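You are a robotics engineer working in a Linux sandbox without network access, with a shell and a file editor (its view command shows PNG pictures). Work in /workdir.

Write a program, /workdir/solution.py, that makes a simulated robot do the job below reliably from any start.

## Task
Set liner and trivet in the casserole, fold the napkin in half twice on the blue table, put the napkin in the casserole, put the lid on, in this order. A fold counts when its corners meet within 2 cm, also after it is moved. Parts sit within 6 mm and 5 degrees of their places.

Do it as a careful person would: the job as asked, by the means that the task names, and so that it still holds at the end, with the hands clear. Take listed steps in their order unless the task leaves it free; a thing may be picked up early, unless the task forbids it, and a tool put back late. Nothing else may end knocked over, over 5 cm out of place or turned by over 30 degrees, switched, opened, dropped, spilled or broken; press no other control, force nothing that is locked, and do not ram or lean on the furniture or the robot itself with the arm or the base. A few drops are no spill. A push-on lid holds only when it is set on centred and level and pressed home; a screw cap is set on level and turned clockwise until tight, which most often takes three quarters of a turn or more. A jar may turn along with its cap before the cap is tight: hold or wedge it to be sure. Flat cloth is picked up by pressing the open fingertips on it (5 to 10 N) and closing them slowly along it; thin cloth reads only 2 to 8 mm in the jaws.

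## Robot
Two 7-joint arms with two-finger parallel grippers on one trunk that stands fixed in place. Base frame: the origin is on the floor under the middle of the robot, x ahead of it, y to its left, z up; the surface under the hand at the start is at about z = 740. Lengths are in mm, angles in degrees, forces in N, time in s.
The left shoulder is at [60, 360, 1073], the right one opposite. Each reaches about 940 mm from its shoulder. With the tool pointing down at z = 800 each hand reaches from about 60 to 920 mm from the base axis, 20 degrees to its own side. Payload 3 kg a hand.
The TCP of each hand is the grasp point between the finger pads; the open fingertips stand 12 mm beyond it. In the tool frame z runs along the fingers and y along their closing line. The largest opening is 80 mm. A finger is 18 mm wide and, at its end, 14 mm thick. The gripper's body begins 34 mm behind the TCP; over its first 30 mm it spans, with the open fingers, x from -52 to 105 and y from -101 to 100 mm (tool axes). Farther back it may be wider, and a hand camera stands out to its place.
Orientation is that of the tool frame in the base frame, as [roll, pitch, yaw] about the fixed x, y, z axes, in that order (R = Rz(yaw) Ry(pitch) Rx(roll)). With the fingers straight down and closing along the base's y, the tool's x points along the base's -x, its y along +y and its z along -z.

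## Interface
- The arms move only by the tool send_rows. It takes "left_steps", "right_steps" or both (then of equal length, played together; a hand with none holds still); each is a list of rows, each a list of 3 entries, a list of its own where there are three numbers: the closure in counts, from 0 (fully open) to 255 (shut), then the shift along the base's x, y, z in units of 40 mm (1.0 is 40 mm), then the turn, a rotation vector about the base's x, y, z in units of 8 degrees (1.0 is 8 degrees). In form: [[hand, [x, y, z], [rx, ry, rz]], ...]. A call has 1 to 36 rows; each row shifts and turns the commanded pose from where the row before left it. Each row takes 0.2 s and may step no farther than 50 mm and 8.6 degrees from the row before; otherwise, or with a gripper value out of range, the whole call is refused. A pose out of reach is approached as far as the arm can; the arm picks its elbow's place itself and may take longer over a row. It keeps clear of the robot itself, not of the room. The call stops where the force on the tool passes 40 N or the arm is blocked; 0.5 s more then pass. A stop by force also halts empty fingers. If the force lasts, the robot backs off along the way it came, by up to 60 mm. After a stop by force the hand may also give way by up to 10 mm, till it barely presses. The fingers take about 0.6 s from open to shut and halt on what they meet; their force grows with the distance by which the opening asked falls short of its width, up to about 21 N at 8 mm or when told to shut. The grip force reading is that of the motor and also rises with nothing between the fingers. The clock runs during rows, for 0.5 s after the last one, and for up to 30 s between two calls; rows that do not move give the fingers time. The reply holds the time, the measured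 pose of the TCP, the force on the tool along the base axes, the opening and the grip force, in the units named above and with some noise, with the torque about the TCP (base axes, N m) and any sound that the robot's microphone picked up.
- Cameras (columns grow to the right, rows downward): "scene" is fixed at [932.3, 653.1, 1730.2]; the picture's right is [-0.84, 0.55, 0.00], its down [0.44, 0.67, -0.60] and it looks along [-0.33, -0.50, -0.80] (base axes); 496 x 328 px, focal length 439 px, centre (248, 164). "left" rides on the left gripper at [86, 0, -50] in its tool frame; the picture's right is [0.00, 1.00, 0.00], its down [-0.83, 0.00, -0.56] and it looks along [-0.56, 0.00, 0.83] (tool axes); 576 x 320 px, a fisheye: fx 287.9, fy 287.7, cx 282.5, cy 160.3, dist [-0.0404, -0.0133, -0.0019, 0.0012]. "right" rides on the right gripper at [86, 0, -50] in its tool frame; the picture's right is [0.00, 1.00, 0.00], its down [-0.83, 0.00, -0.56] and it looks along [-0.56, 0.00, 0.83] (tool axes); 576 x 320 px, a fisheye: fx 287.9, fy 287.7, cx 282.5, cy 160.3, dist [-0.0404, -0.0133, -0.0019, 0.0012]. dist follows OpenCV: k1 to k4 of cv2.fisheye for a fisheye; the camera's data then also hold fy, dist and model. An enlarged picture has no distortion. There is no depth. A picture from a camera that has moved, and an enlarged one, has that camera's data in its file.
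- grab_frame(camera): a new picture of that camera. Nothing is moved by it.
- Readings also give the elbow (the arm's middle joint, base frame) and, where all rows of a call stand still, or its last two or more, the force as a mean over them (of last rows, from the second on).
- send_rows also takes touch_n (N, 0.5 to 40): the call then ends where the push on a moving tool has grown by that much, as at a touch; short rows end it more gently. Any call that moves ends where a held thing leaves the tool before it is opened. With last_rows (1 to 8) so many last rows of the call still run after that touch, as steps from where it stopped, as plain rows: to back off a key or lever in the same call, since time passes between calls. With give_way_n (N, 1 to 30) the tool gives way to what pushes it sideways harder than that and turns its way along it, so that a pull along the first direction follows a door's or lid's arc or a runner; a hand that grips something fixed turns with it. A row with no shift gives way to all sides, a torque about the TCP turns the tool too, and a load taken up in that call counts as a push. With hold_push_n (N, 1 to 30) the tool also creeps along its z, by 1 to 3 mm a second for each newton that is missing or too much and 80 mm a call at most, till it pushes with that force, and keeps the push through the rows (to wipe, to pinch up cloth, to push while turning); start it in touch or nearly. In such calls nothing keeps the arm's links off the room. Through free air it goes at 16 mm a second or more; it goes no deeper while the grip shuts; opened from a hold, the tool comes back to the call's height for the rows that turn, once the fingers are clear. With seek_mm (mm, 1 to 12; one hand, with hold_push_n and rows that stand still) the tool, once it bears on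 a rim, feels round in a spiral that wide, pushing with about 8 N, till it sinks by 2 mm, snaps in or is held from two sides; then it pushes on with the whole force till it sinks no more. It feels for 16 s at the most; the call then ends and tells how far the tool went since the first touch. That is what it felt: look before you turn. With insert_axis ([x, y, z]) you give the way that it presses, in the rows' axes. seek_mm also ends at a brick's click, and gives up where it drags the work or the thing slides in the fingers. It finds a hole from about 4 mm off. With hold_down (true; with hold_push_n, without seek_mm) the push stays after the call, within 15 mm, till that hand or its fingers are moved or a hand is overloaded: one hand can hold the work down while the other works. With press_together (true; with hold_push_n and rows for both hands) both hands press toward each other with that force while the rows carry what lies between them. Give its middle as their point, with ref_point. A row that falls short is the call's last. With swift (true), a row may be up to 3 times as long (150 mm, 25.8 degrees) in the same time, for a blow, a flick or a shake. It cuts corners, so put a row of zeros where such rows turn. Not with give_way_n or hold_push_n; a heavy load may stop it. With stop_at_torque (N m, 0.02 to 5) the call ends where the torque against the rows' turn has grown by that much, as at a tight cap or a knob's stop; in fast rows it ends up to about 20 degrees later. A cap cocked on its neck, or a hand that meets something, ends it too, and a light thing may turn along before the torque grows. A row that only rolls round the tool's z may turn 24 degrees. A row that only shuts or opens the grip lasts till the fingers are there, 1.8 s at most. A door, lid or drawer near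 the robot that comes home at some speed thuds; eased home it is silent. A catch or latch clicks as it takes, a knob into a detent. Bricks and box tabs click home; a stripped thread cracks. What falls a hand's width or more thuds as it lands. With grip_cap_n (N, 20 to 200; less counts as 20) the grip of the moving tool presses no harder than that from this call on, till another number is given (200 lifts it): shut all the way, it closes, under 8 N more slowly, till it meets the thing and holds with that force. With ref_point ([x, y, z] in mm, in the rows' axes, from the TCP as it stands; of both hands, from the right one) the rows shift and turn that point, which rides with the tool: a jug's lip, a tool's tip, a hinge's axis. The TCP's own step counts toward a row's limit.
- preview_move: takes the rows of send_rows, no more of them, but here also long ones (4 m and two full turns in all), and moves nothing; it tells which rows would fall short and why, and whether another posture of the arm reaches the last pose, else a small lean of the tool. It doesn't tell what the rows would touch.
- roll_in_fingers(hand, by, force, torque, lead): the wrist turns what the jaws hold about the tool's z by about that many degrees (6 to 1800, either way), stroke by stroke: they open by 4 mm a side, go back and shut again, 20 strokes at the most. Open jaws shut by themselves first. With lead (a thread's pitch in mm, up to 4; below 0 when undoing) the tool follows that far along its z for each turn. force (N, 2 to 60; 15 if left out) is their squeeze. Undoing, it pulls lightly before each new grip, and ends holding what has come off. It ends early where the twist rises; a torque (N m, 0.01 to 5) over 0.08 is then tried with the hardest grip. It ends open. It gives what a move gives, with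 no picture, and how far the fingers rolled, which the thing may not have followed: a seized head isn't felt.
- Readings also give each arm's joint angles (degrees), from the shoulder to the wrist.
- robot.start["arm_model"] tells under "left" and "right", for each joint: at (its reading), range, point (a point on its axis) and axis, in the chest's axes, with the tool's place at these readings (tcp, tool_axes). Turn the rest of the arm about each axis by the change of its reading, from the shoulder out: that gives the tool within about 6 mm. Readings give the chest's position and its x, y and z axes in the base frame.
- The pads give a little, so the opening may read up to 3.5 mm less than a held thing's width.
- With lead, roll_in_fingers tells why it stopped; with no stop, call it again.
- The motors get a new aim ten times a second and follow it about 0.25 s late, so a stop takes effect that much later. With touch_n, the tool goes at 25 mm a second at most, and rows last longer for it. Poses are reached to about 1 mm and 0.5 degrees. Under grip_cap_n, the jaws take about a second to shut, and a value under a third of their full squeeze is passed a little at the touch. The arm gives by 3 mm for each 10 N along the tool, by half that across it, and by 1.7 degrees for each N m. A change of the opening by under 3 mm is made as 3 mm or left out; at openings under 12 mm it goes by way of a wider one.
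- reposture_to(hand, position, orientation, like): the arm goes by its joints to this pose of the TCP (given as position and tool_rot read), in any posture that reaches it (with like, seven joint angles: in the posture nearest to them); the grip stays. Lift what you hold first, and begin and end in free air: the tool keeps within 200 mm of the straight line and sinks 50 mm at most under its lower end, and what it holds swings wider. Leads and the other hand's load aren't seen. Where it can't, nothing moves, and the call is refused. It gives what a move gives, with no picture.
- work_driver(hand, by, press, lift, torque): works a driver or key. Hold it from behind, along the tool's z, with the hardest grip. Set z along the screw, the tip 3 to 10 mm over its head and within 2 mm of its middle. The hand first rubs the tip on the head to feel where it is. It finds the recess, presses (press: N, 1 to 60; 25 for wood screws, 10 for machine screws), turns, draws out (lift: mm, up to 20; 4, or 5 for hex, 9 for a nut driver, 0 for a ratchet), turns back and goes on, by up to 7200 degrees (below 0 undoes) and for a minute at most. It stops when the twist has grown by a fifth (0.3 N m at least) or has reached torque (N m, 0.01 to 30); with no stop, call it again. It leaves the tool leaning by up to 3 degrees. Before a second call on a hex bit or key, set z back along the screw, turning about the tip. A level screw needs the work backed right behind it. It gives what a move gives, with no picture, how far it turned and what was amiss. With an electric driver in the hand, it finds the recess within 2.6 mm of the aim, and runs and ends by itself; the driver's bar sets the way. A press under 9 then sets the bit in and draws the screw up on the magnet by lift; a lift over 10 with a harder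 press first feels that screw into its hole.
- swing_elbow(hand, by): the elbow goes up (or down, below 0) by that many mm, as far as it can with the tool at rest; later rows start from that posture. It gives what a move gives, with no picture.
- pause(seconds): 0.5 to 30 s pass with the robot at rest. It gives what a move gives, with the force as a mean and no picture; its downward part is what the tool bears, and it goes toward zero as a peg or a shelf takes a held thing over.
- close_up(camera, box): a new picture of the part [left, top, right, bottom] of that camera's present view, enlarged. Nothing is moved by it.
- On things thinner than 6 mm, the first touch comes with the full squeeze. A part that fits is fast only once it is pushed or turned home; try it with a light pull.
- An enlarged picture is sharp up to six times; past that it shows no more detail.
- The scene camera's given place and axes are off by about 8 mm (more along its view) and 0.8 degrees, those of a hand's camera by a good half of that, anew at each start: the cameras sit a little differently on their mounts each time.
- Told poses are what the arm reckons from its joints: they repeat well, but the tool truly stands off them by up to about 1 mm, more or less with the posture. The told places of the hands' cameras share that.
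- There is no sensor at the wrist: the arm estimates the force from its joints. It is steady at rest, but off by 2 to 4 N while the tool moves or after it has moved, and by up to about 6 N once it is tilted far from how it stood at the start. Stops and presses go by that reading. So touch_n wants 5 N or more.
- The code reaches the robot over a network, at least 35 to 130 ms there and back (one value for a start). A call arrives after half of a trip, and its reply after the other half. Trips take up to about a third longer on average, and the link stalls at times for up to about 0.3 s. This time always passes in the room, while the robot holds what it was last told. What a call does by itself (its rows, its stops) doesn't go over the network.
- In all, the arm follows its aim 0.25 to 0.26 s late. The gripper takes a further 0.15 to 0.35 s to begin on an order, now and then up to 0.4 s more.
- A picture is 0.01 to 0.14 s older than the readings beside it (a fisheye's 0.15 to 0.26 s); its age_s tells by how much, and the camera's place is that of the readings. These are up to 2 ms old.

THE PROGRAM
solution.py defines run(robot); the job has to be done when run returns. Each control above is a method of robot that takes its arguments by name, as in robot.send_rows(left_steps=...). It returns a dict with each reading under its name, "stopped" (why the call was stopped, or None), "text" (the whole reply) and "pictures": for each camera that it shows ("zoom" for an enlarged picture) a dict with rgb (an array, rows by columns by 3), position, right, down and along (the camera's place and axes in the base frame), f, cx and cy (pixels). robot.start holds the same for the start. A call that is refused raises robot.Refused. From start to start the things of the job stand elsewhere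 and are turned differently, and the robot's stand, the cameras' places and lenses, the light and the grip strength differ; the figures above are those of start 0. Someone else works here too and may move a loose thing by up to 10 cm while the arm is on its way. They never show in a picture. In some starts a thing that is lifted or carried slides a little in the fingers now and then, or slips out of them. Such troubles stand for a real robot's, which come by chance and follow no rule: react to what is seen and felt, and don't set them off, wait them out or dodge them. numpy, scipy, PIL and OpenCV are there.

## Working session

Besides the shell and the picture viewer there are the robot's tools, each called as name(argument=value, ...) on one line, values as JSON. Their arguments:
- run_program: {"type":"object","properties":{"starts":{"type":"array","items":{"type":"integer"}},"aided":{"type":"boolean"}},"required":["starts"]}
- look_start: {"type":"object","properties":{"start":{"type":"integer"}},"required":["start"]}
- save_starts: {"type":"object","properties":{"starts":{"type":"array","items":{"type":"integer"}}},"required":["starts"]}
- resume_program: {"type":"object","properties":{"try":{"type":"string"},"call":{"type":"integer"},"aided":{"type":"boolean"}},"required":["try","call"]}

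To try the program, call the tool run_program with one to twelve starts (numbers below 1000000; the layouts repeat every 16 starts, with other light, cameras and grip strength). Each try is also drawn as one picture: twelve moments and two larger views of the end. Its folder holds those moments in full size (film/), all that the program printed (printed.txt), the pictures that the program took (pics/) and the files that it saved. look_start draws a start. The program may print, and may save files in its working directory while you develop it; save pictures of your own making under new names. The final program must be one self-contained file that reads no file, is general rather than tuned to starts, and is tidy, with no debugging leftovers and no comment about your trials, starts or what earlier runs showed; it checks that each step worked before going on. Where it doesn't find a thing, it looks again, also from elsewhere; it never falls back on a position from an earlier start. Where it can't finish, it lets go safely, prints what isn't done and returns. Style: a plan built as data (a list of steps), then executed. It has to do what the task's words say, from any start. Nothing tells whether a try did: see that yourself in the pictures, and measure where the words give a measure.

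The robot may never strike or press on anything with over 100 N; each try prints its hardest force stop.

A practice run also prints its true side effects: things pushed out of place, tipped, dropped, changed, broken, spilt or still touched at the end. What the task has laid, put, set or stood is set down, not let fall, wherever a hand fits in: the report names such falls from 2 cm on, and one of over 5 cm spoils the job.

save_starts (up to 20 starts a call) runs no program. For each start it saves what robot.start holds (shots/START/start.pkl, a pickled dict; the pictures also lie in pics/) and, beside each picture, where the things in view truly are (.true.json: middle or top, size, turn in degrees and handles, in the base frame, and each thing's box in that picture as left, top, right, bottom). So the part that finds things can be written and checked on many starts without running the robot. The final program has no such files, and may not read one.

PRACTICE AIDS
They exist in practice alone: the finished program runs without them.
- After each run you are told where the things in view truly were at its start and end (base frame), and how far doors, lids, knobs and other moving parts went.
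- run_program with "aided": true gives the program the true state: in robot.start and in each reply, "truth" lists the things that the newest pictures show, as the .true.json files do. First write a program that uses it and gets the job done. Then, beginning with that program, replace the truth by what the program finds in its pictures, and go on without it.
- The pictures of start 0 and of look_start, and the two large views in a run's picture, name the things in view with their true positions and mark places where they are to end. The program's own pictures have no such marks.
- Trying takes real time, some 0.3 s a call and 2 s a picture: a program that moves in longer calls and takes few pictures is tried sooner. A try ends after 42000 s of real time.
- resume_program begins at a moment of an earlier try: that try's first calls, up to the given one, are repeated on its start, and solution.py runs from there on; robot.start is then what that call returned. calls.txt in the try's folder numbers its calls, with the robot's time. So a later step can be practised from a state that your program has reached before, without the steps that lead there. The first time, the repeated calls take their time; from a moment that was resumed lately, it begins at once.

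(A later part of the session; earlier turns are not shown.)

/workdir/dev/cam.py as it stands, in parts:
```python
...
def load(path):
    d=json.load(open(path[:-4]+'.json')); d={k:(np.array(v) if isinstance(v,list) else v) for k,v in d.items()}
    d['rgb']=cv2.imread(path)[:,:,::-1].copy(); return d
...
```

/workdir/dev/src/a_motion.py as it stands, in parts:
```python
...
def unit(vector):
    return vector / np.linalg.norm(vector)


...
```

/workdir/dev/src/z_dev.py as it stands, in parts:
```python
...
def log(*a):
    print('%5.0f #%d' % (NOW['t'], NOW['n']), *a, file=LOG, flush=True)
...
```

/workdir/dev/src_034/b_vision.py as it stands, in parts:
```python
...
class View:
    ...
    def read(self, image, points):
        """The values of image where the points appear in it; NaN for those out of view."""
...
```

```bash
cd /workdir/dev; cat src/z_dev.py src/y_lay.py src/x_elbow.py; cat fs.py rl.py lg.sh
```

```text
# ---- development logging
import traceback
np.set_printoptions(precision=1, suppress=True, linewidth=200)
TRUTH = {}
LOG = open('log.txt', 'w')
NAMES = {'casserole': 'casserole', 'liner': 'steel liner', 'trivet': 'steel trivet', 'lid': 'casserole lid', 'napkin': 'napkin'}
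NOW = {'t': 0, 'n': 0}
def log(*a):
    print('%5.0f #%d' % (NOW['t'], NOW['n']), *a, file=LOG, flush=True)
def true(part):
    return TRUTH.get(NAMES[part.name], {})
class Spy:
    def __init__(s, robot):
        s.r = robot; s.start = robot.start; s.Refused = robot.Refused; s.take(robot.start)
    def take(s, r):
        for t in r.get('truth') or []:
            if 'centre' in t: TRUTH[t['name']] = t
        if 't' in r: NOW['t'] = r['t']
    def __getattr__(s, name):
        def call(**k):
            t0 = NOW['t']
            try: r = getattr(s.r, name)(**k)
            except s.Refused as e:
                log('   REFUSED', name, k.get('hand'), np.round(k.get('position', 0)), str(e)[:150]); raise
            NOW['n'] += 1; s.take(r)
            if name == 'reposture_to': log('   posture', k['hand'], np.round(k['position']), np.round(r[k['hand'] + '_joint angles']), np.round(r[k['hand'] + '_elbow']), 'dt %.1f' % (r['t'] - t0))
            st = r.get('stopped')
            if st and 'changed by as much' not in st: log('   STOP', st[:st.find(';')][:95], *[np.round(r[h + k]).astype(int).tolist() for k in ('_position', '_contact_force' if 'force' in st else '_joint angles') for h in HANDS])
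            elif not st:
                for line in r['text'].split('\n'):
                    if 'out of reach' in line: log('   SHORT', line[:5], line[58:170], *[np.round(r[h + k]).astype(int).tolist() for k in ('_position', '_joint angles') for h in HANDS])
                    if 'thud' in line or 'click' in line: log('   SOUND', line[:150])
            return r
        return call
def after(owner, name, show):
    f = getattr(owner, name) if owner else globals()[name]
    def g(*a, **k):
        r = f(*a, **k)
        try: show(r, *a, **k)
        except Exception: log('LOGERR', traceback.format_exc()[-300:])
        return r
    setattr(owner, name, g) if owner else globals().__setitem__(name, g)
def err(part, c):
    return (c - true(part)['centre'])[:2] if true(part) else ''
def own():
    return np.array(true(NAPKIN)['own_corners'])
def spread():
    C = own(); return round(max(np.linalg.norm(a - b) for a in C for b in C))
after(Eyes, 'survey', lambda r, e, *parts: log('survey', *['%s %s' % (p.name, err(p, e.places[p])) for p in parts]))
after(None, 'fit_mount', lambda r, *a: log('mount', r[0][:3], (r[0][3:] * 10), 'scatter %.2f' % r[1]))
after(None, 'find_level_rim', lambda r, v, part, near, support=0: log(' rim', part.name, 'close' if support else '', None if r is None else err(part, r), 'su %.2f' % FIT[0][1]))
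after(None, 'table_edge', lambda r, *a: log(' edge', r))
def show_loose(r, views, part, guess):
    ring, su = r; t = true(part)
    mid = ring.centre - ring.normal * (part.height / 2 if part is not LID else -13)
    log(' held', part.name, 'off guess', ring.centre - guess.centre, 'tilt %.1f su %.2f' % (ring.tilt, su), *(['err', mid - t['centre'], 'true tilt', t['tilt']] if t else []))
after(None, 'fit_loose_rim', show_loose)
after(Setter, 'pick', lambda r, s, *a: log(' picked', s.part.name, s.hand, s.arms.width(s.hand), s.arms.pose(s.hand)[0], 'yaw %.0f' % yaw_of(s.hand, s.arms.pose(s.hand)[1])))
def show_low(r, s, ring):
    t = None
    log(' lowered', s.part.name, s.arms.state[s.hand + '_contact_force'], 'above seat %.1f' % (s.expected_ring().centre[2] - s.setting.seat), *([np.subtract(t['centre'], true(CASSEROLE)['centre']), t['tilt']] if t else []))
after(Setter, 'lower', show_low)
def show_fit(r, view, part, seat):
    log('  seatfit', part.name, (r[0].centre - seat)[:2], 'su %.2f' % r[1], *([np.subtract(true(part)['centre'], true(CASSEROLE)['centre']), true(part)['tilt']] if true(part) else []))
after(Setter, 'seated', lambda r, s: log(' seated', s.part.name, r, 'su %.2f' % FIT[0][1], (FIT[0][0].centre - s.brought_to)[:2], *([np.subtract(true(s.part)['centre'], true(CASSEROLE)['centre']), true(s.part)['tilt']] if true(s.part) else [])))
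FIT = [0]
after(None, 'fit_level_rim', lambda r, *a: FIT.__setitem__(0, r))
after(Setter, 'draw_near', lambda r, s, c: log(' drew', c, s.arms.pose(s.hand)[0]))
def show_cloth(c, view, near, line):
    if c is None: return log(' cloth none')
    o = []
    if true(NAPKIN):
        F = np.array([heading(c.line), heading(c.line + 90)]).T; K = (np.array(true(NAPKIN)['corners']) - c.centre) @ F
        o = ['box', np.r_[K.min(0), K.max(0)][[0, 2, 1, 3]].round(), 'own', str(((own() - c.centre) @ F).round().astype(int).tolist()).replace(' ', ''), 'S', spread(), 'top', true(NAPKIN)['top_z'] - 740]
    log(' cloth', c.centre[:2].round(), 'line %.1f %.0fx%.0f' % (c.line, c.width, c.length), *o)
after(None, 'find_cloth', show_cloth)
after(Folder, 'slide', lambda r, f, c, s: log(' slid', s[:2]))
Folder.widths = lambda f: np.array([f.arms.width(h) for h in HANDS])
CS = []
def show_extent(r, f, line):
    o = []
    if true(NAPKIN):
        if f.widths().min() > 20: CS[:] = [own()]
        else:
            e = heading(line + 90); C0 = CS[0]; d = (C0 - own()) @ e * np.sign((C0 - C0.mean(0)) @ e)
            o = ['drawn', d.round().astype(int)[[0, 1, 3, 2]]]
    log(' extent', np.round(r).astype(int), 'w', f.widths(), *o)
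after(Folder, 'extent', show_extent)
after(None, 'count_holes', lambda r, *a: log(' holes', r))
after(Folder, 'scoop', lambda r, f, *c: log(' scoop', f.widths()))
_release = Folder.release
def release(f, pair):
    log(' release', f.widths()); _release(f, pair)
Folder.release = release
_carry = carry_out
def carry_out(job, step):
    log('==', step.title); return _carry(job, step)
after(Job, 'clear_hands', lambda r, j: log('!! trouble'))
_run = run
def run(robot):
    _run(Spy(robot)); log('end')

SECOND_FOLD = SECOND_FOLD._replace(openings=(40, 43, 46))
def hang(f, tag):
    f.arms.robot.grab_frame(camera='right')
    l, r = f.arms.pose('left')[0], f.arms.pose('right')[0]; m = (l + r) / 2; line = bearing(l - r)
    C = own() - m
    log(' hang', tag, 'z %.0f' % (m[2] - 752), 'v', (C @ heading(line + 90)).round().astype(int).tolist(), 'h', (own()[:, 2] - 740).astype(int).tolist(), 'u', (C @ heading(line)).round().astype(int).tolist())
def key(f): return int(abs(f.arms.robot.start['left_position'][0] * 10 + f.arms.robot.start['right_position'][1] * 10))
def split(keys, n):
    out = [keys[0]]
    for a, b in zip(keys, keys[1:]):
        out += [Pair(*(np.array(a) + np.subtract(b, a) * s)) for s in np.linspace(0, 1, n + 1)[1:]]
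    return out
_carry_ = Folder.carry
TRACE = [False]
def carry_(f, keys, step):
    if not TRACE[0]: return _carry_(f, keys, step)
    if step < 8: keys = split(keys[:2], 4) + keys[2:]
    for a, b in zip(keys, keys[1:]):
        _carry_(f, [a, b], step); hang(f, '')
Folder.carry = carry_
def fold2(job):
    TRACE[0] = True
    try: job.folder.fold(SECOND_FOLD)
    finally: TRACE[0] = False
WAYS = [[(-68, 124, 0), (23, 34, 15), (48, 24, 15)],
        [(-80, 134, 0), (-48, 114, 6), (-15, 84, 12), (23, 34, 15), (48, 24, 15)],
        [(-80, 134, 15), (23, 34, 15), (48, 24, 15)]]
N = [0]
def relay(job):
    f = job.folder
    if N[0] == 0: N[0] = 3 + key(f) % 3; N.append(N[0])
    k = N[0] % 3; N[0] += 1
    cloth = f.with_room(SECOND_FOLD.then, 300)
    if N[0] == N[1] + 1: N.append(cloth.centre)
    f.scoops = cycle(SCOOPS[:1] if not getattr(f, 'bad', 0) else SCOOPS[1:]); f.bad = 1
    pair = f.scoop(cloth); f.bad = 0
    log(' variant', k)
    middle = Pair(*N[2][:2], 752, 100, pair.gap, pair.lean)
    way = [middle.shifted(v, h, tilt=t) for v, h, t in WAYS[k]]
    hanging = pair.shifted(-70, tilt=0, z=910)
    f.carry([pair, pair.shifted(-10, 20), hanging._replace(z=TABLE_Z + 145), hanging, way[0]._replace(z=910)], 10)
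    hang(f, 'top')
    f.carry([way[0]._replace(z=910), *way], 7)
    f.release(way[-1])
    f.eyes.places[NAPKIN] = at(middle, CLOTH_Z)
def stow_(job):
    TRACE[0] = False
    job.folder.scoops = cycle(SCOOPS); job.stow()
PLAN[6] = PLAN[6]._replace(action=fold2, arguments=())
PLAN[7:] = [Step('relay', relay, (), 3)] * 6 + [PLAN[7]._replace(action=stow_)]

def fk(model, q):
    R, t = np.eye(3), np.zeros(3); pts = []
    for a, a0, p, ax in zip(q, model['at'], model['point'], model['axis']):
        pts.append(R @ p + t)
        S = turn(unit(np.array(ax)), a - a0); t = t + R @ (p - S @ p); R = R @ S
    c = np.array([0, 0, 1073.0])
    return R @ model['tcp'] + t + c, R @ np.array(model['tool_axes']).T, np.array(pts) + c
def ik(model, hand, position, rot, out):
    slew = -SIDE[hand] * bearing(position - shoulder(hand))
    q0 = np.array([slew, 15, 0, 100, 0, 65, slew + SIDE[hand] * yaw_of(hand, rot)])
    n = heading(bearing(position - 207 * rot[:, 2] - shoulder(hand)) + 90 * SIDE[hand])
    def f(q):
        p, r, pts = fk(model, q)
        return np.r_[p - position, 200 * Rotation.from_matrix(r @ rot.T).as_rotvec(), (pts[3] - shoulder(hand)) @ n - out, 0.02 * (q - q0)]
    return least_squares(f, q0).x
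def run(robot):
    robot = Spy(robot); arms = Arms(robot); M = robot.start['arm_model']
    def st():
        s = arms.state
        return [np.round(s[h + '_joint angles']).astype(int).tolist() for h in HANDS], [np.round(s[h + '_elbow']).astype(int).tolist() for h in HANDS]
    def go(keys):
        path = []
        for a, b in zip(keys, keys[1:]):
            ch = np.subtract(b, a); n = int(max(1, np.abs(ch[:3]).max() / 10, abs(ch[3]) / 2.5, abs(ch[4]) / 12))
            path += [Pair(*(np.array(a) + ch * s)).poses() for s in np.linspace(0, 1, n + 1)[1:]]
        path = path[:36]
        stop = arms.send(arms.rows_through(path))
        d = arms.pose('left')[0] - arms.pose('right')[0]
        return arms.miss(path[-1]) < 4.5, round(bearing(d)), round(np.linalg.norm(d)), (stop or '')[32:75]
    for P in [(480, 265), (480, 130), (550, 110)]:
        P = np.array([*P, 815.0])
        for outs in [(0, 0), (120, 0), (0, 120), (120, 120), (-80, 0)]:
            for end in (30, 165):
                pair = Pair(*P, facing(P), 100, 8, 10); wide = pair._replace(gap=280, z=920, tilt=0)
                try:
                    for hand, out in zip(HANDS, outs):
                        pos, rot = wide.poses()[hand]; q = ik(M[hand], hand, pos, rot, out)
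                        arms.state = robot.reposture_to(hand=hand, position=pos.tolist(), orientation=Rotation.from_matrix(rot).as_euler('xyz', degrees=True).tolist(), like=q.tolist())
                except robot.Refused:
                    pass
                e0 = st()[1]
                a = go([wide, pair._replace(gap=150), pair])
                b = go([pair, pair._replace(line=end)]) if a[0] else ''
                log('RES', P[:2], 'facing %.0f' % pair.line, outs, end, a, b, e0, *st())
                d = arms.pose('left')[0] - arms.pose('right')[0]
                now = pair._replace(line=bearing(d), gap=np.linalg.norm(d))
                go([now, now._replace(gap=280, z=920, line=(now.line + pair.line) / 2), wide])
import glob,sys,re
for r in [a for a in sys.argv[1:] if a!='-v']:
    for f in sorted(glob.glob(f'/workdir/runs/{r}_start*/log.txt'),key=lambda f:int(re.findall(r'start(\d+)',f)[0])):
        out=[re.findall(r'start(\d+)',f)[0]+':']; on=False; want=False
        for l in open(f):
            l=re.sub(r'\s+',' ',l).replace('. ',' ').replace('.]',']').replace('[ ','[').replace(' ]',']')
            if 'in half again' in l: on=True
            if '== put the lid' in l: on=False
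            if not on: continue
            if ' variant' in l: out.append('\n   V'+l.split('variant ')[1].strip().replace(' ','/'))
            if ' cloth' in l and 'own' in l and not want and int(re.findall(r'S (\d+)',l)[0])>200:
                o=eval(re.findall(r'own (\S+)',l)[0]); out.append('e%d,%d l%d,%d'%(o[0][0],o[1][0],o[3][1]-o[0][1],o[2][1]-o[1][1]))
            if ' extent' in l and 'drawn' not in l and '-v' not in sys.argv: continue
            if ' extent' in l: out.append(l.split('extent ')[1].strip().replace(' ',',').replace(',w,',' w').replace(',drawn,',' d') if '[40,40' not in l else '')
            if 'regrasp' in l: out.append('RE'+l.split('regrasp ')[1].replace('variant ','').replace(' ','')[:6])
            if '!!' in l: out.append('!!')
            if ' release' in l: want=True; out.append('r'+l.split('release ')[1].strip().replace(' ',','))
            if ' scoop' in l: out.append('| sc'+l.split('scoop ')[1].strip().replace(' ',','))
            if want and ' cloth' in l:
                want=False; out.append(re.findall(r'\d+x\d+',l)[0] if 'x' in l else 'none')
                if 'own' in l:
                    o=eval(re.findall(r'own (\S+)',l)[0]); S=int(re.findall(r'S (\d+)',l)[0])
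                    out.append('S%d'%S+str([[p[0]-o[0][0],p[1]-o[0][1]] for p in o[1:]]).replace(' ',''))
        print(*out)
import glob,sys,re
r=sys.argv[1]
for f in sorted(glob.glob(f'/workdir/runs/{r}_start*/log.txt'),key=lambda f:int(re.findall(r'start(\d+)',f)[0])):
    out=[re.findall(r'start(\d+)',f)[0]+':']; on=False; want=False
    for l in open(f):
        l=re.sub(r'\s+',' ',l).replace('. ',' ').replace('.]',']').replace('[ ','[').replace(' ]',']')
        if 'in half again' in l: on=True
        if not on: continue
        if '== put the nap' in l: out.append('\n    STOW')
        if ' variant' in l: out.append('V'+l.split('variant ')[1].strip())
        if 'drawn' in l: out.append(l.split(' w ')[1].strip().replace(' drawn ','d').replace(' ',','))
        if ' hang top' in l: out.append('v'+re.findall(r' v (\[.*?\])',l)[0].replace(' ','')+'h%d'%(min(eval(re.findall(r' h (\[.*?\])',l)[0]))-int(re.findall(r'z (\d+)',l)[0])))
        if '!!' in l: out.append('!!')
        if ' release' in l: want=True
        if ' scoop' in l: out.append('\n    sc'+l.split('scoop ')[1].strip().replace(' ',','))
        if want and ' cloth' in l and 'own' in l:
            want=False
            o=eval(re.findall(r'own (\S+)',l)[0]); S=int(re.findall(r'S (\d+)',l)[0])
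            out.append('S%d'%S+str([[p[0]-o[0][0],p[1]-o[0][1]] for p in o[1:]]).replace(' ',''))
    print(*out)
#!/bin/bash
# lg.sh run pattern
for d in $(ls -dv /workdir/runs/$1_start*); do echo "=== ${d##*start}"; grep -E "$2" $d/log.txt | sed 's/^ *[0-9]* #[0-9]* *//; s/\. / /g; s/\.\]/]/g; s/\[ */[/g' | tr -s ' ' | cut -c1-${3:-160}; done
```

```bash
cd /workdir/dev; ./lg.sh 037 'STOP|SHORT' 260 | head -70; ./lg.sh 035 'STOP|SHORT' 220 | head -60
```

```text
=== 112
STOP stopped in row 7 (left hand): the arm was blocked (arm near the other arm) [463, 225, 805] [482, 121, 804] [17, 16, 9, 154, 44, -2, -99] [7, 47, 42, 111, -60, 30, -14]
STOP stopped in row 6 (left hand): the arm was blocked (forearm on the other arm) [476, 224, 770] [496, 126, 770] [10, 24, 15, 150, 44, -8, -101] [10, 52, 38, 106, -61, 29, -14]
=== 113
=== 114
=== 115
=== 116
=== 119
STOP stopped in row 13 (left hand): the arm was blocked (arm near the other arm) [521, 276, 767] [536, 179, 766] [-1, 26, 15, 146, 29, -4, -100] [15, 61, 39, 90, -58, 37, -18]
STOP stopped in row 2 (left hand): the arm was blocked (arm near the other arm) [521, 276, 767] [536, 180, 766] [-1, 26, 15, 146, 29, -4, -100] [15, 61, 39, 90, -58, 37, -18]
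STOP stopped in row 2 (left hand): the arm was blocked (arm near the other arm) [521, 276, 767] [535, 180, 766] [-1, 26, 15, 146, 29, -4, -100] [15, 61, 39, 90, -58, 37, -18]
STOP stopped in row 1 (left hand): the arm was blocked (arm near the other arm) [521, 276, 767] [536, 180, 766] [-1, 26, 15, 146, 29, -4, -100] [15, 61, 39, 90, -58, 37, -18]
STOP stopped in row 1 (left hand): the arm was blocked (arm near the other arm) [521, 276, 767] [536, 179, 766] [-1, 26, 15, 146, 29, -4, -100] [15, 61, 39, 90, -58, 37, -18]
STOP stopped in row 1 (left hand): the arm was blocked (arm near the other arm) [521, 276, 767] [536, 179, 766] [-1, 26, 15, 146, 29, -4, -100] [15, 61, 39, 90, -58, 36, -18]
STOP stopped in row 1 (left hand): the arm was blocked (arm near the other arm) [522, 276, 762] [536, 180, 762] [-1, 27, 15, 145, 29, -5, -100] [15, 61, 39, 89, -58, 36, -18]
STOP stopped in row 9 (left hand): the arm was blocked (arm near the other arm) [524, 273, 796] [538, 176, 795] [6, 21, 9, 147, 32, 0, -100] [9, 61, 47, 91, -62, 41, -18]
STOP stopped in row 5 (left hand): the arm was blocked (arm near the other arm) [524, 273, 785] [539, 176, 785] [4, 23, 11, 146, 33, -1, -101] [10, 62, 46, 90, -63, 41, -18]
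STOP stopped in row 2 (left hand): the arm was blocked (arm near the other arm) [524, 272, 785] [539, 176, 785] [4, 23, 11, 146, 33, -1, -101] [10, 62, 46, 90, -63, 41, -18]
STOP stopped in row 1 (left hand): the arm was blocked (arm near the other arm) [524, 272, 785] [539, 176, 785] [4, 23, 11, 146, 33, -1, -101] [10, 62, 46, 90, -63, 41, -18]
STOP stopped in row 1 (left hand): the arm was blocked (arm near the other arm) [524, 272, 785] [539, 176, 785] [4, 23, 11, 146, 33, -1, -101] [10, 62, 46, 90, -63, 41, -18]
STOP stopped in row 1 (left hand): the arm was blocked (arm near the other arm) [524, 272, 785] [540, 176, 785] [4, 23, 11, 146, 33, -1, -100] [10, 62, 46, 90, -63, 41, -18]
STOP stopped in row 1 (left hand): the arm was blocked (arm near the other arm) [524, 272, 785] [539, 176, 785] [4, 23, 11, 146, 33, -1, -101] [10, 62, 46, 90, -63, 41, -18]
STOP stopped in row 1 (left hand): the arm was blocked (arm near the other arm) [524, 272, 785] [540, 176, 785] [4, 23, 11, 146, 32, -1, -100] [10, 62, 46, 90, -63, 41, -18]
STOP stopped in row 1 (left hand): the arm was blocked (arm near the other arm) [524, 272, 785] [540, 176, 785] [4, 23, 11, 146, 32, -1, -100] [10, 62, 46, 90, -63, 41, -18]
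STOP stopped in row 1 (left hand): the arm was blocked (arm near the other arm) [524, 272, 785] [540, 176, 785] [4, 23, 11, 146, 32, -1, -100] [10, 62, 46, 90, -63, 41, -18]
=== 120
SHORT right row 1 (row 1: joint 5, 6 at its end (1 is at the shoulder); short by 3.0 mm and 1.0 degrees) [320, 480, 1080] [399, -316, 899] [-24, -51, 0, 160, 0, 70, -25] [8, 8, -9, 137, -164, -33, 95]
=== 122
=== 124
STOP stopped in row 6 (left hand): the arm was blocked (arm near the other arm) [466, 308, 810] [488, 196, 810] [-12, 13, 24, 158, 34, -3, -103] [16, 54, 41, 97, -55, 37, -17]
STOP stopped in row 9 (left hand): the arm was blocked (forearm on the other arm) [486, 304, 769] [503, 206, 769] [-11, 24, 21, 153, 28, -9, -101] [20, 59, 37, 90, -56, 36, -17]
STOP stopped in row 2 (left hand): the arm was blocked (forearm on the other arm) [486, 304, 769] [503, 206, 770] [-11, 24, 21, 153, 28, -9, -101] [20, 59, 37, 90, -56, 35, -17]
STOP stopped in row 7 (left hand): the arm was blocked (forearm on the other arm) [481, 302, 770] [498, 205, 769] [-11, 24, 22, 154, 28, -9, -101] [20, 59, 37, 91, -55, 35, -17]
STOP stopped in row 7 (left hand): the arm was blocked (arm near the other arm) [470, 309, 808] [485, 200, 807] [-15, 14, 26, 158, 28, -3, -101] [18, 53, 39, 96, -54, 36, -14]
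STOP stopped in row 3 (left hand): the arm was blocked (arm near the other arm) [470, 307, 806] [485, 201, 806] [-15, 15, 26, 158, 28, -4, -101] [18, 53, 39, 96, -54, 36, -14]
STOP stopped in row 6 (left hand): the arm was blocked (arm near the other arm) [468, 309, 814] [484, 192, 814] [-16, 13, 27, 158, 31, -2, -104] [17, 51, 39, 99, -54, 35, -13]
STOP stopped in row 3 (left hand): the arm was blocked (arm near the other arm) [468, 309, 812] [484, 194, 812] [-16, 13, 26, 158, 31, -2, -104] [18, 51, 39, 98, -54, 35, -13]
STOP stopped in row 3 (left hand): the arm was blocked (arm near the other arm) [468, 308, 812] [484, 194, 812] [-16, 13, 26, 158, 31, -2, -104] [18, 51, 39, 98, -54, 35, -13]
STOP stopped in row 11 (left hand): the arm was blocked (arm near the other arm) [470, 300, 780] [485, 203, 781] [-14, 21, 25, 156, 26, -9, -100] [20, 56, 38, 94, -57, 35, -12]
STOP stopped in row 1 (left hand): the arm was blocked (arm near the other arm) [470, 300, 781] [485, 203, 781] [-14, 21, 25, 156, 26, -9, -100] [20, 56, 38, 94, -57, 35, -12]
STOP stopped in row 4 (left hand): the arm was blocked (forearm on the other arm) [471, 300, 774] [486, 203, 774] [-13, 22, 24, 156, 26, -10, -100] [20, 57, 37, 94, -57, 34, -12]
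STOP stopped in row 1 (left hand): the arm was blocked (arm near the other arm) [471, 300, 774] [486, 203, 774] [-13, 22, 24, 156, 26, -10, -100] [20, 57, 37, 94, -57, 34, -12]
STOP stopped in row 1 (left hand): the arm was blocked (arm near the other arm) [471, 300, 774] [486, 203, 774] [-13, 22, 24, 156, 26, -10, -100] [20, 57, 37, 94, -57, 34, -12]
STOP stopped in row 1 (left hand): the arm was blocked (arm near the other arm) [471, 300, 772] [486, 203, 772] [-13, 23, 24, 156, 25, -10, -100] [20, 57, 37, 94, -57, 34, -12]
STOP stopped in row 1 (left hand): the arm was blocked (arm near the other arm) [470, 300, 761] [486, 204, 762] [-13, 25, 24, 155, 25, -12, -100] [21, 58, 36, 93, -58, 34, -12]
STOP stopped in row 2 (left hand): the arm was blocked (arm near the other arm) [470, 300, 761] [486, 204, 762] [-13, 25, 24, 155, 25, -12, -100] [21, 58, 36, 93, -58, 34, -12]
STOP stopped in row 3 (left hand): the arm was blocked (arm near the other arm) [474, 301, 761] [488, 203, 762] [-13, 26, 23, 154, 25, -11, -100] [21, 58, 36, 93, -57, 34, -12]
STOP stopped in row 1 (left hand): the arm was blocked (arm near the other arm) [474, 301, 761] [488, 203, 762] [-13, 26, 23, 154, 25, -11, -100] [21, 58, 36, 93, -57, 34, -12]
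STOP stopped in row 1 (left hand): the arm was blocked (arm near the other arm) [474, 301, 761] [488, 203, 762] [-13, 26, 23, 154, 25, -11, -100] [21, 58, 36, 93, -57, 34, -12]
STOP stopped in row 1 (left hand): the arm was blocked (arm near the other arm) [474, 301, 761] [488, 203, 762] [-13, 26, 23, 154, 25, -11, -100] [21, 58, 36, 93, -57, 34, -12]
STOP stopped in row 1 (left hand): the arm was blocked (arm near the other arm) [474, 301, 761] [488, 203, 762] [-13, 26, 23, 154, 25, -11, -100] [21, 58, 36, 93, -57, 34, -12]
STOP stopped in row 1 (left hand): the arm was blocked (arm near the other arm) [474, 301, 761] [488, 203, 762] [-13, 26, 23, 154, 25, -11, -100] [21, 58, 36, 93, -57, 34, -12]
STOP stopped in row 7 (left hand): the arm was blocked (arm near the other arm) [469, 302, 807] [496, 197, 806] [-6, 14, 20, 157, 38, -4, -102] [15, 56, 42, 95, -56, 38, -22]
=== 125
STOP stopped in row 1 (left hand): the arm was blocked (arm near the other arm) [468, 252, 762] [486, 155, 762] [-2, 26, 23, 153, 36, -12, -100] [11, 56, 40, 102, -65, 32, -11]
STOP stopped in row 2 (left hand): the arm was blocked (arm near the other arm) [469, 252, 762] [487, 155, 762] [-2, 26, 22, 153, 36, -12, -100] [11, 56, 40, 102, -65, 32, -11]
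STOP stopped in row 2 (left hand): the arm was blocked (arm near the other arm) [469, 251, 762] [486, 155, 762] [-2, 26, 22, 153, 36, -12, -100] [11, 56, 40, 102, -65, 32, -11]
STOP stopped in row 2 (left hand): the arm was blocked (arm near the other arm) [469, 252, 762] [487, 155, 762] [-2, 26, 22, 153, 36, -12, -100] [11, 56, 40, 102, -65, 32, -11]
STOP stopped in row 2 (left hand): the arm was blocked (arm near the other arm) [469, 252, 762] [487, 155, 762] [-2, 26, 22, 153, 36, -12, -100] [11, 56, 40, 102, -65, 32, -11]
STOP stopped in row 2 (left hand): the arm was blocked (arm near the other arm) [469, 252, 762] [487, 154, 762] [-2, 26, 22, 153, 36, -12, -99] [11, 56, 40, 102, -64, 32, -11]
STOP stopped in row 2 (left hand): the arm was blocked (arm near the other arm) [470, 252, 763] [487, 155, 762] [-2, 26, 22, 153, 36, -12, -99] [11, 56, 40, 102, -64, 32, -12]
STOP stopped in row 6 (left hand): the arm was blocked (arm near the other arm) [466, 262, 812] [488, 147, 812] [7, 13, 14, 156, 44, -2, -104] [10, 49, 42, 106, -57, 33, -15]
STOP stopped in row 6 (left hand): the arm was blocked (arm near the other arm) [461, 257, 808] [483, 148, 808] [7, 14, 14, 156, 42, -3, -101] [10, 49, 42, 106, -58, 33, -15]
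STOP stopped in row 3 (left hand): the arm was blocked (arm near the other arm) [462, 256, 806] [482, 149, 807] [7, 14, 15, 156, 42, -4, -101] [10, 49, 41, 106, -58, 33, -15]
STOP stopped in row 2 (left hand): the arm was blocked (arm near the other arm) [462, 255, 807] [482, 149, 807] [8, 14, 15, 156, 42, -4, -101] [10, 49, 41, 106, -58, 33, -15]
STOP stopped in row 5 (left hand): the arm was blocked (arm near the other arm) [463, 261, 814] [484, 143, 814] [7, 13, 14, 156, 45, -2, -104] [8, 49, 43, 107, -59, 34, -15]
STOP stopped in row 5 (left hand): the arm was blocked (arm near the other arm) [464, 250, 799] [484, 153, 800] [4, 17, 18, 155, 40, -5, -100] [10, 51, 42, 105, -60, 33, -14]
STOP stopped in row 2 (left hand): the arm was blocked (arm near the other arm) [464, 249, 799] [483, 154, 800] [4, 17, 18, 155, 40, -5, -100] [10, 51, 42, 105, -60, 33, -14]
STOP stopped in row 4 (left hand): the arm was blocked (arm near the other arm) [465, 250, 790] [482, 154, 790] [2, 19, 20, 155, 40, -7, -100] [11, 52, 41, 104, -60, 32, -13]
STOP stopped in row 3 (left hand): the arm was blocked (arm near the other arm) [464, 250, 784] [482, 153, 784] [0, 20, 21, 154, 39, -8, -100] [11, 52, 40, 104, -61, 32, -13]
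=== 100
SHORT left row 23 (row 23: the arm would meet the other arm; short by 5.0 mm and 1.0 degrees)
=== 101
SHORT left row 1 (row 1: the arm would meet the other arm; short by 5.0 mm and 0.0 degrees)
SHORT left row 1 (row 1: the arm would meet the other arm; short by 4.0 mm and 0.0 degrees)
STOP stopped in row 7 (left hand): the arm was blocked (arm near the other arm); the commanded pose is now the meas [470.9, 132.3, 805.5] [492.3, 28.2, 805.8]
=== 102
SHORT left row 26 (row 26: the arm would meet the other arm; short by 3.0 mm and 0.0 degrees)
=== 103
=== 104
SHORT left row 4 (row 4: the arm would meet the other arm; short by 4.0 mm and 0.0 degrees)
STOP stopped in row 10 (left hand): the arm was blocked (arm near the other arm); the commanded pose is now the mea [459.3, 125.8, 788.4] [477.7, 30.0, 788.3]
STOP stopped in row 2 (left hand): the arm was blocked (arm near the other arm); the commanded pose is now the meas [460.1, 125.8, 761.8] [478.5, 29.1, 761.9]
=== 105
=== 106
SHORT left row 26 (row 26: the arm would meet the other arm; short by 10.0 mm and 1.0 degrees)
SHORT left row 1 (row 1: the arm would meet the other arm; short by 5.0 mm and 1.0 degrees)
SHORT left row 1 (row 1: the arm would meet the other arm; short by 5.0 mm and 1.0 degrees)
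SHORT left row 1 (row 1: the arm would meet the other arm; short by 5.0 mm and 1.0 degrees)
SHORT left row 1 (row 1: the arm would meet the other arm; short by 5.0 mm and 0.0 degrees)
SHORT left row 1 (row 1: the arm would meet the other arm; short by 5.0 mm and 0.0 degrees)
SHORT left row 1 (row 1: the arm would meet the other arm; short by 5.0 mm and 0.0 degrees)
SHORT left row 1 (row 1: the arm would meet the other arm; short by 5.0 mm and 0.0 degrees)
SHORT left row 1 (row 1: the arm would meet the other arm; short by 5.0 mm and 1.0 degrees)
SHORT left row 1 (row 1: the arm would meet the other arm; short by 4.0 mm and 0.0 degrees)
STOP stopped in row 2 (right hand): the force on the tool passed its limit at 50 N (the readings are from after the [624.2, 329.8, 1106.9] [617.5, -263.4, 772.5]
STOP stopped in row 11 (right hand): the force on the tool passed its limit at 46 N (the readings are from after th [624.2, 329.9, 1107.1] [618.5, -220.3, 810.5]
STOP stopped in row 11 (right hand): the force on the tool passed its limit at 55 N (the readings are from after th [624.5, 329.8, 1106.8] [623.1, -220.9, 810.1]
STOP stopped in row 11 (right hand): the force on the tool passed its limit at 40 N (the readings are from after th [624.2, 329.8, 1107.0] [627.1, -219.0, 811.4]
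STOP stopped in row 11 (right hand): the force on the tool passed its limit at 40 N (the readings are from after th [624.2, 329.9, 1107.1] [630.8, -218.3, 811.1]
STOP stopped in row 11 (right hand): the force on the tool passed its limit at 49 N (the readings are from after th [624.1, 329.9, 1107.0] [612.1, -287.9, 811.1]
=== 107
STOP stopped in row 1 (right hand): the force on the tool passed its limit at 40 N (the readings are from after the [618.2, -30.3, 1104.8] [398.7, -186.0, 808.3]
SHORT left row 25 (row 25: the arm would meet the other arm; short by 6.0 mm and 1.0 degrees)
=== 108
STOP stopped in row 7 (left hand): the arm was blocked (arm near the other arm); the commanded pose is now the meas [454.6, 297.7, 803.4] [529.6, 226.3, 803.2]
STOP stopped in row 10 (left hand): the arm was blocked (arm near the other arm); the commanded pose is now the mea [448.4, 317.1, 843.4] [544.1, 195.1, 842.5]
SHORT left row 6 (row 6: joint 5, 6 at its end (1 is at the shoulder); short by 10.0 mm and 2.0 degrees)
SHORT left row 1 (row 1: joint 5, 6 at its end (1 is at the shoulder); short by 9.0 mm and 2.0 degrees)
SHORT left row 1 (row 1: joint 5, 6 at its end (1 is at the shoulder); short by 9.0 mm and 2.0 degrees)
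SHORT left row 1 (row 1: joint 5, 6 at its end (1 is at the shoulder); short by 9.0 mm and 2.0 degrees)
SHORT left row 1 (row 1: joint 5, 6 at its end (1 is at the shoulder); short by 9.0 mm and 2.0 degrees)
SHORT left row 1 (row 1: joint 5, 6 at its end (1 is at the shoulder); short by 9.0 mm and 2.0 degrees)
SHORT left row 1 (row 1: joint 5, 6 at its end (1 is at the shoulder); short by 9.0 mm and 2.0 degrees)
SHORT left row 1 (row 1: joint 5, 6 at its end (1 is at the shoulder); short by 8.0 mm and 2.0 degrees)
SHORT left row 1 (row 1: joint 5, 6 at its end (1 is at the shoulder); short by 8.0 mm and 2.0 degrees)
SHORT left row 1 (row 1: joint 5, 6 at its end (1 is at the shoulder); short by 8.0 mm and 2.0 degrees)
SHORT left row 1 (row 1: joint 5, 6 at its end (1 is at the shoulder); short by 5.0 mm and 1.0 degrees)
STOP stopped in row 5 (left hand): the arm was blocked (arm near the other arm); the commanded pose is now the meas [456.7, 296.9, 761.4] [462.0, 199.1, 761.8]
=== 109
STOP stopped in row 13 (left hand): the arm was blocked (forearm on the other arm); the commanded pose is now the m [461.4, 266.4, 768.1] [474.7, 166.7, 768.4]
STOP stopped in row 1 (left hand): the arm was blocked (arm near the other arm); the commanded pose is now the meas [461.3, 266.3, 768.3] [474.7, 166.9, 768.9]
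STOP stopped in row 1 (left hand): the arm was blocked (arm near the other arm); the commanded pose is now the meas [461.3, 266.3, 768.2] [474.7, 166.9, 768.9]
STOP stopped in row 1 (left hand): the arm was blocked (arm near the other arm); the commanded pose is now the meas [461.3, 266.3, 768.3] [474.7, 166.9, 768.9]
STOP stopped in row 1 (left hand): the arm was blocked (arm near the other arm); the commanded pose is now the meas [461.3, 266.3, 768.3] [474.7, 166.9, 768.9]
STOP stopped in row 1 (left hand): the arm was blocked (arm near the other arm); the commanded pose is now the meas [461.3, 266.4, 768.3] [474.7, 166.9, 768.8]
STOP stopped in row 1 (left hand): the arm was blocked (arm near the other arm); the commanded pose is now the meas [461.3, 266.4, 768.3] [474.6, 166.9, 768.9]
STOP stopped in row 1 (left hand): the arm was blocked (arm near the other arm); the commanded pose is now the meas [461.3, 266.4, 768.4] [474.6, 166.9, 768.9]
STOP stopped in row 1 (left hand): the arm was blocked (arm near the other arm); the commanded pose is now the meas [461.3, 266.4, 768.4] [474.5, 166.8, 768.9]
STOP stopped in row 1 (left hand): the arm was blocked (arm near the other arm); the commanded pose is now the meas [461.2, 266.4, 768.4] [474.5, 166.8, 768.9]
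```

```bash
cd /workdir/dev; python3 - <<'E'
import pickle,glob
f=sorted(glob.glob('/workdir/shots/*/start.pkl'))
print(len(f))
s=pickle.load(open(f[0],'rb'))
import pprint
pprint.pprint(s['arm_model'],width=200)
E
ls /workdir/runs | tail -20; ls /workdir
```

```text
16
{'left': {'at': [15.96, -8.76, 4.81, 126.26, 0.79, 62.48, 20.31],
          'axis': [[0.0, 0.0, -1.0], [0.2749, 0.9615, 0.0], [0.1464, -0.0419, -0.9883], [0.3536, 0.9353, 0.0128], [-0.8316, 0.308, 0.4621], [0.3476, 0.9376, 0.0005], [-0.0001, -0.0004, 1.0]],
          'point': [[60.0, 360.0, 0.0], [60.0, 360.0, 0.0], [13.7, 373.2, 312.3], [89.9, 344.2, 324.8], [444.6, 211.6, 220.5], [444.6, 211.6, 220.5], [527.1, 181.1, 113.5]],
          'range': [[-164.0, 164.0], [-99.0, 99.0], [-164.0, 164.0], [6.0, 174.0], [-164.0, 164.0], [-33.0, 179.0], [-209.0, 119.0]],
          'slides': [False, False, False, False, False, False, False],
          'tcp': [527.2, 181.1, 13.5],
          'tool_axes': [[-1.0, 0.0006, -0.0001], [0.0006, 1.0, 0.0004], [0.0001, 0.0004, -1.0]]},
 'right': {'at': [18.67, -10.66, 5.7, 133.74, 1.35, 56.88, 23.65],
           'axis': [[0.0, 0.0, 1.0], [-0.3202, 0.9474, 0.0], [-0.1753, -0.0592, 0.9827], [-0.411, 0.9115, -0.0184], [0.7676, 0.3351, -0.5464], [-0.3993, 0.9168, 0.0013], [-0.0005, 0.0012, -1.0]],
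           'point': [[60.0, -360.0, 0.0], [60.0, -360.0, 0.0], [4.6, -378.7, 310.5], [78.4, -345.1, 325.7], [413.7, -196.8, 185.0], [413.7, -196.8, 185.0], [494.4, -161.5, 78.0]],
           'range': [[-164.0, 164.0], [-99.0, 99.0], [-164.0, 164.0], [6.0, 174.0], [-164.0, 164.0], [-33.0, 179.0], [-209.0, 119.0]],
           'slides': [False, False, False, False, False, False, False],
           'tcp': [494.3, -161.4, -22.0],
           'tool_axes': [[-1.0, 0.002, 0.0005], [0.002, 1.0, 0.0012], [-0.0005, 0.0012, -1.0]]}}
035_start106
035_start107
035_start108
035_start109
035_start110
035_start111
036_start14
037_start112
037_start113
037_start114
037_start115
037_start116
037_start119
037_start120
037_start122
037_start124
037_start125
037_start126
037_start127
038_start110
__pycache__
dev
pics
runs
shots
solution.py
start0
```

```bash
cd /workdir/dev; cat > kin.py <<'E'
import pickle,glob,re,sys,numpy as np
src=''.join(open(f'/workdir/dev/src/{n}.py').read() for n in ('a_motion','b_vision','c_eyes','d_job'))
exec(src)
np.set_printoptions(precision=0,suppress=True,linewidth=200)
M=pickle.load(open(sorted(glob.glob('/workdir/shots/*/start.pkl'))[0],'rb'))['arm_model']
def rot(ax,a):
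    a=np.radians(a);x,y,z=ax;K=np.array([[0,-z,y],[z,0,-x],[-y,x,0]]);return np.eye(3)+np.sin(a)*K+(1-np.cos(a))*K@K
def fk(hand,q):
    model=M[hand]
    R,t=np.eye(3),np.zeros(3);pts=[];axs=[]
    for a,a0,p,ax in zip(q,model['at'],model['point'],model['axis']):
        pts.append(R@p+t);axs.append(R@ax)
        S=rot(unit(np.array(ax)),a-a0);t=t+R@(p-S@p);R=R@S
    c=np.array([0,0,1073.0])
    return R@model['tcp']+t+c,R@np.array(model['tool_axes']).T,np.array(pts)+c,np.array(axs)
def balls(hand,q,side):
    p,R,P,A=fk(hand,q)
    w=P[4];z=A[4]*np.sign(A[4]@(P[4]-P[3]));y=A[5]*side;t=R[:,2];f=p-207*t
    B=[]
    for s in (-260,-230,-200,-175): B.append((w+z*s,55,'fore'))
    for s,o,r in ((-140,55,40),(-100,75,32),(-60,80,35)): B.append((w+z*s+y*o,r,'slender'))
    for o in (40,65,85): B.append((w+y*o,48,'hub'))
    for o in (-10,15): B.append((w+y*o,46,'l6'))
    for s in (-40,-10,20,62): B.append((f+t*s,45,'l7'))
    for o in (-30,30): B.append((P[3]+A[3]*o,62,'elbow'))
    for o in (-70,-35,0,35,70): B.append((p-t*65+R[:,1]*o,30,'hand'))
    B.append((p+R@[86,0,-60],30,'cam'))
    return B
def clearance(ql,qr,sides):
    L,Rr=balls('left',ql,sides[0]),balls('right',qr,sides[1])
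    return min((np.linalg.norm(a[0]-b[0])-a[1]-b[1],a[2],b[2]) for a in L for b in Rr if not(a[2]==b[2]=='hand'))
if __name__=='__main__':
    seen=set()
    for f in sorted(glob.glob('/workdir/runs/037_*/log.txt')):
        for l in open(f):
            if 'other arm' in l and 'STOP' in l:
                v=[eval(x) for x in re.findall(r'\[[^\]]*\]',l)]
                k=tuple(np.round(np.array(v[2])/4))
                if k in seen: continue
                seen.add(k)
                print('near' if 'near' in l else 'ON  ',v[2],v[3],*['%4.0f %-7s %-7s|'%clearance(v[2],v[3],s) for s in ((1,1),(1,-1),(-1,1),(-1,-1))])
E
python3 kin.py
```

```text
near [17, 16, 9, 154, 44, -2, -99] [7, 47, 42, 111, -60, 30, -14]   52 l7      l7     |   52 l7      l7     |   -0 hub     l7     |   -0 hub     l7     |
ON   [10, 24, 15, 150, 44, -8, -101] [10, 52, 38, 106, -61, 29, -14]   52 l7      l7     |   52 l7      l7     |   -2 hub     l7     |   -2 hub     l7     |
near [-1, 26, 15, 146, 29, -4, -100] [15, 61, 39, 90, -58, 37, -18]   48 l7      l7     |   48 l7      l7     |   -0 hub     l7     |   -0 hub     l7     |
near [-1, 27, 15, 145, 29, -5, -100] [15, 61, 39, 89, -58, 36, -18]   46 l7      l7     |   46 l7      l7     |    1 hub     l7     |    1 hub     l7     |
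near [6, 21, 9, 147, 32, 0, -100] [9, 61, 47, 91, -62, 41, -18]   49 l7      l7     |   49 l7      l7     |    5 hub     l7     |    5 hub     l7     |
near [4, 23, 11, 146, 33, -1, -101] [10, 62, 46, 90, -63, 41, -18]   47 l7      l7     |   47 l7      l7     |   -2 hub     l7     |   -2 hub     l7     |
near [-12, 13, 24, 158, 34, -3, -103] [16, 54, 41, 97, -55, 37, -17]   65 l7      l7     |   65 l7      l7     |    2 hub     l7     |    2 hub     l7     |
ON   [-11, 24, 21, 153, 28, -9, -101] [20, 59, 37, 90, -56, 36, -17]   54 l7      l7     |   54 l7      l7     |    1 hub     l7     |    1 hub     l7     |
ON   [-11, 24, 22, 154, 28, -9, -101] [20, 59, 37, 91, -55, 35, -17]   48 l7      l7     |   48 l7      l7     |    2 hub     l7     |    2 hub     l7     |
near [-15, 14, 26, 158, 28, -3, -101] [18, 53, 39, 96, -54, 36, -14]   57 l7      l7     |   57 l7      l7     |    7 hub     l7     |    7 hub     l7     |
near [-16, 13, 27, 158, 31, -2, -104] [17, 51, 39, 99, -54, 35, -13]   69 l7      l7     |   69 l7      l7     |    5 hub     l7     |    5 hub     l7     |
near [-16, 13, 26, 158, 31, -2, -104] [18, 51, 39, 98, -54, 35, -13]   67 l7      l7     |   67 l7      l7     |   -0 hub     l7     |   -0 hub     l7     |
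near [-14, 21, 25, 156, 26, -9, -100] [20, 56, 38, 94, -57, 35, -12]   40 l7      l7     |   40 l7      l7     |   -8 hub     l7     |   -8 hub     l7     |
ON   [-13, 22, 24, 156, 26, -10, -100] [20, 57, 37, 94, -57, 34, -12]   47 l7      l7     |   47 l7      l7     |   -1 hub     l7     |   -1 hub     l7     |
near [-13, 25, 24, 155, 25, -12, -100] [21, 58, 36, 93, -58, 34, -12]   42 l7      l7     |   42 l7      l7     |   -4 hub     l7     |   -4 hub     l7     |
near [-13, 26, 23, 154, 25, -11, -100] [21, 58, 36, 93, -57, 34, -12]   47 l7      l7     |   47 l7      l7     |   -6 hub     l7     |   -6 hub     l7     |
near [-6, 14, 20, 157, 38, -4, -102] [15, 56, 42, 95, -56, 38, -22]   61 l7      l7     |   61 l7      l7     |    3 hub     l7     |    3 hub     l7     |
near [-2, 26, 23, 153, 36, -12, -100] [11, 56, 40, 102, -65, 32, -11]   50 l7      l7     |   50 l7      l7     |    8 hub     l7     |    8 hub     l7     |
near [7, 13, 14, 156, 44, -2, -104] [10, 49, 42, 106, -57, 33, -15]   62 l7      l7     |   62 l7      l7     |   -1 hub     l7     |   -1 hub     l7     |
near [7, 14, 14, 156, 42, -3, -101] [10, 49, 42, 106, -58, 33, -15]   60 l7      l7     |   60 l7      l7     |    1 hub     l7     |    1 hub     l7     |
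near [4, 17, 18, 155, 40, -5, -100] [10, 51, 42, 105, -60, 33, -14]   48 l7      l7     |   48 l7      l7     |   -0 hub     l7     |   -0 hub     l7     |
near [2, 19, 20, 155, 40, -7, -100] [11, 52, 41, 104, -60, 32, -13]   47 l7      l7     |   47 l7      l7     |    2 hub     l7     |    2 hub     l7     |
near [0, 20, 21, 154, 39, -8, -100] [11, 52, 40, 104, -61, 32, -13]   55 l7      l7     |   55 l7      l7     |    3 hub     l7     |    3 hub     l7     |
near [3, 17, 17, 155, 36, -4, -99] [12, 49, 40, 105, -58, 32, -13]   52 l7      l7     |   52 l7      l7     |    2 hub     l7     |    2 hub     l7     |
```

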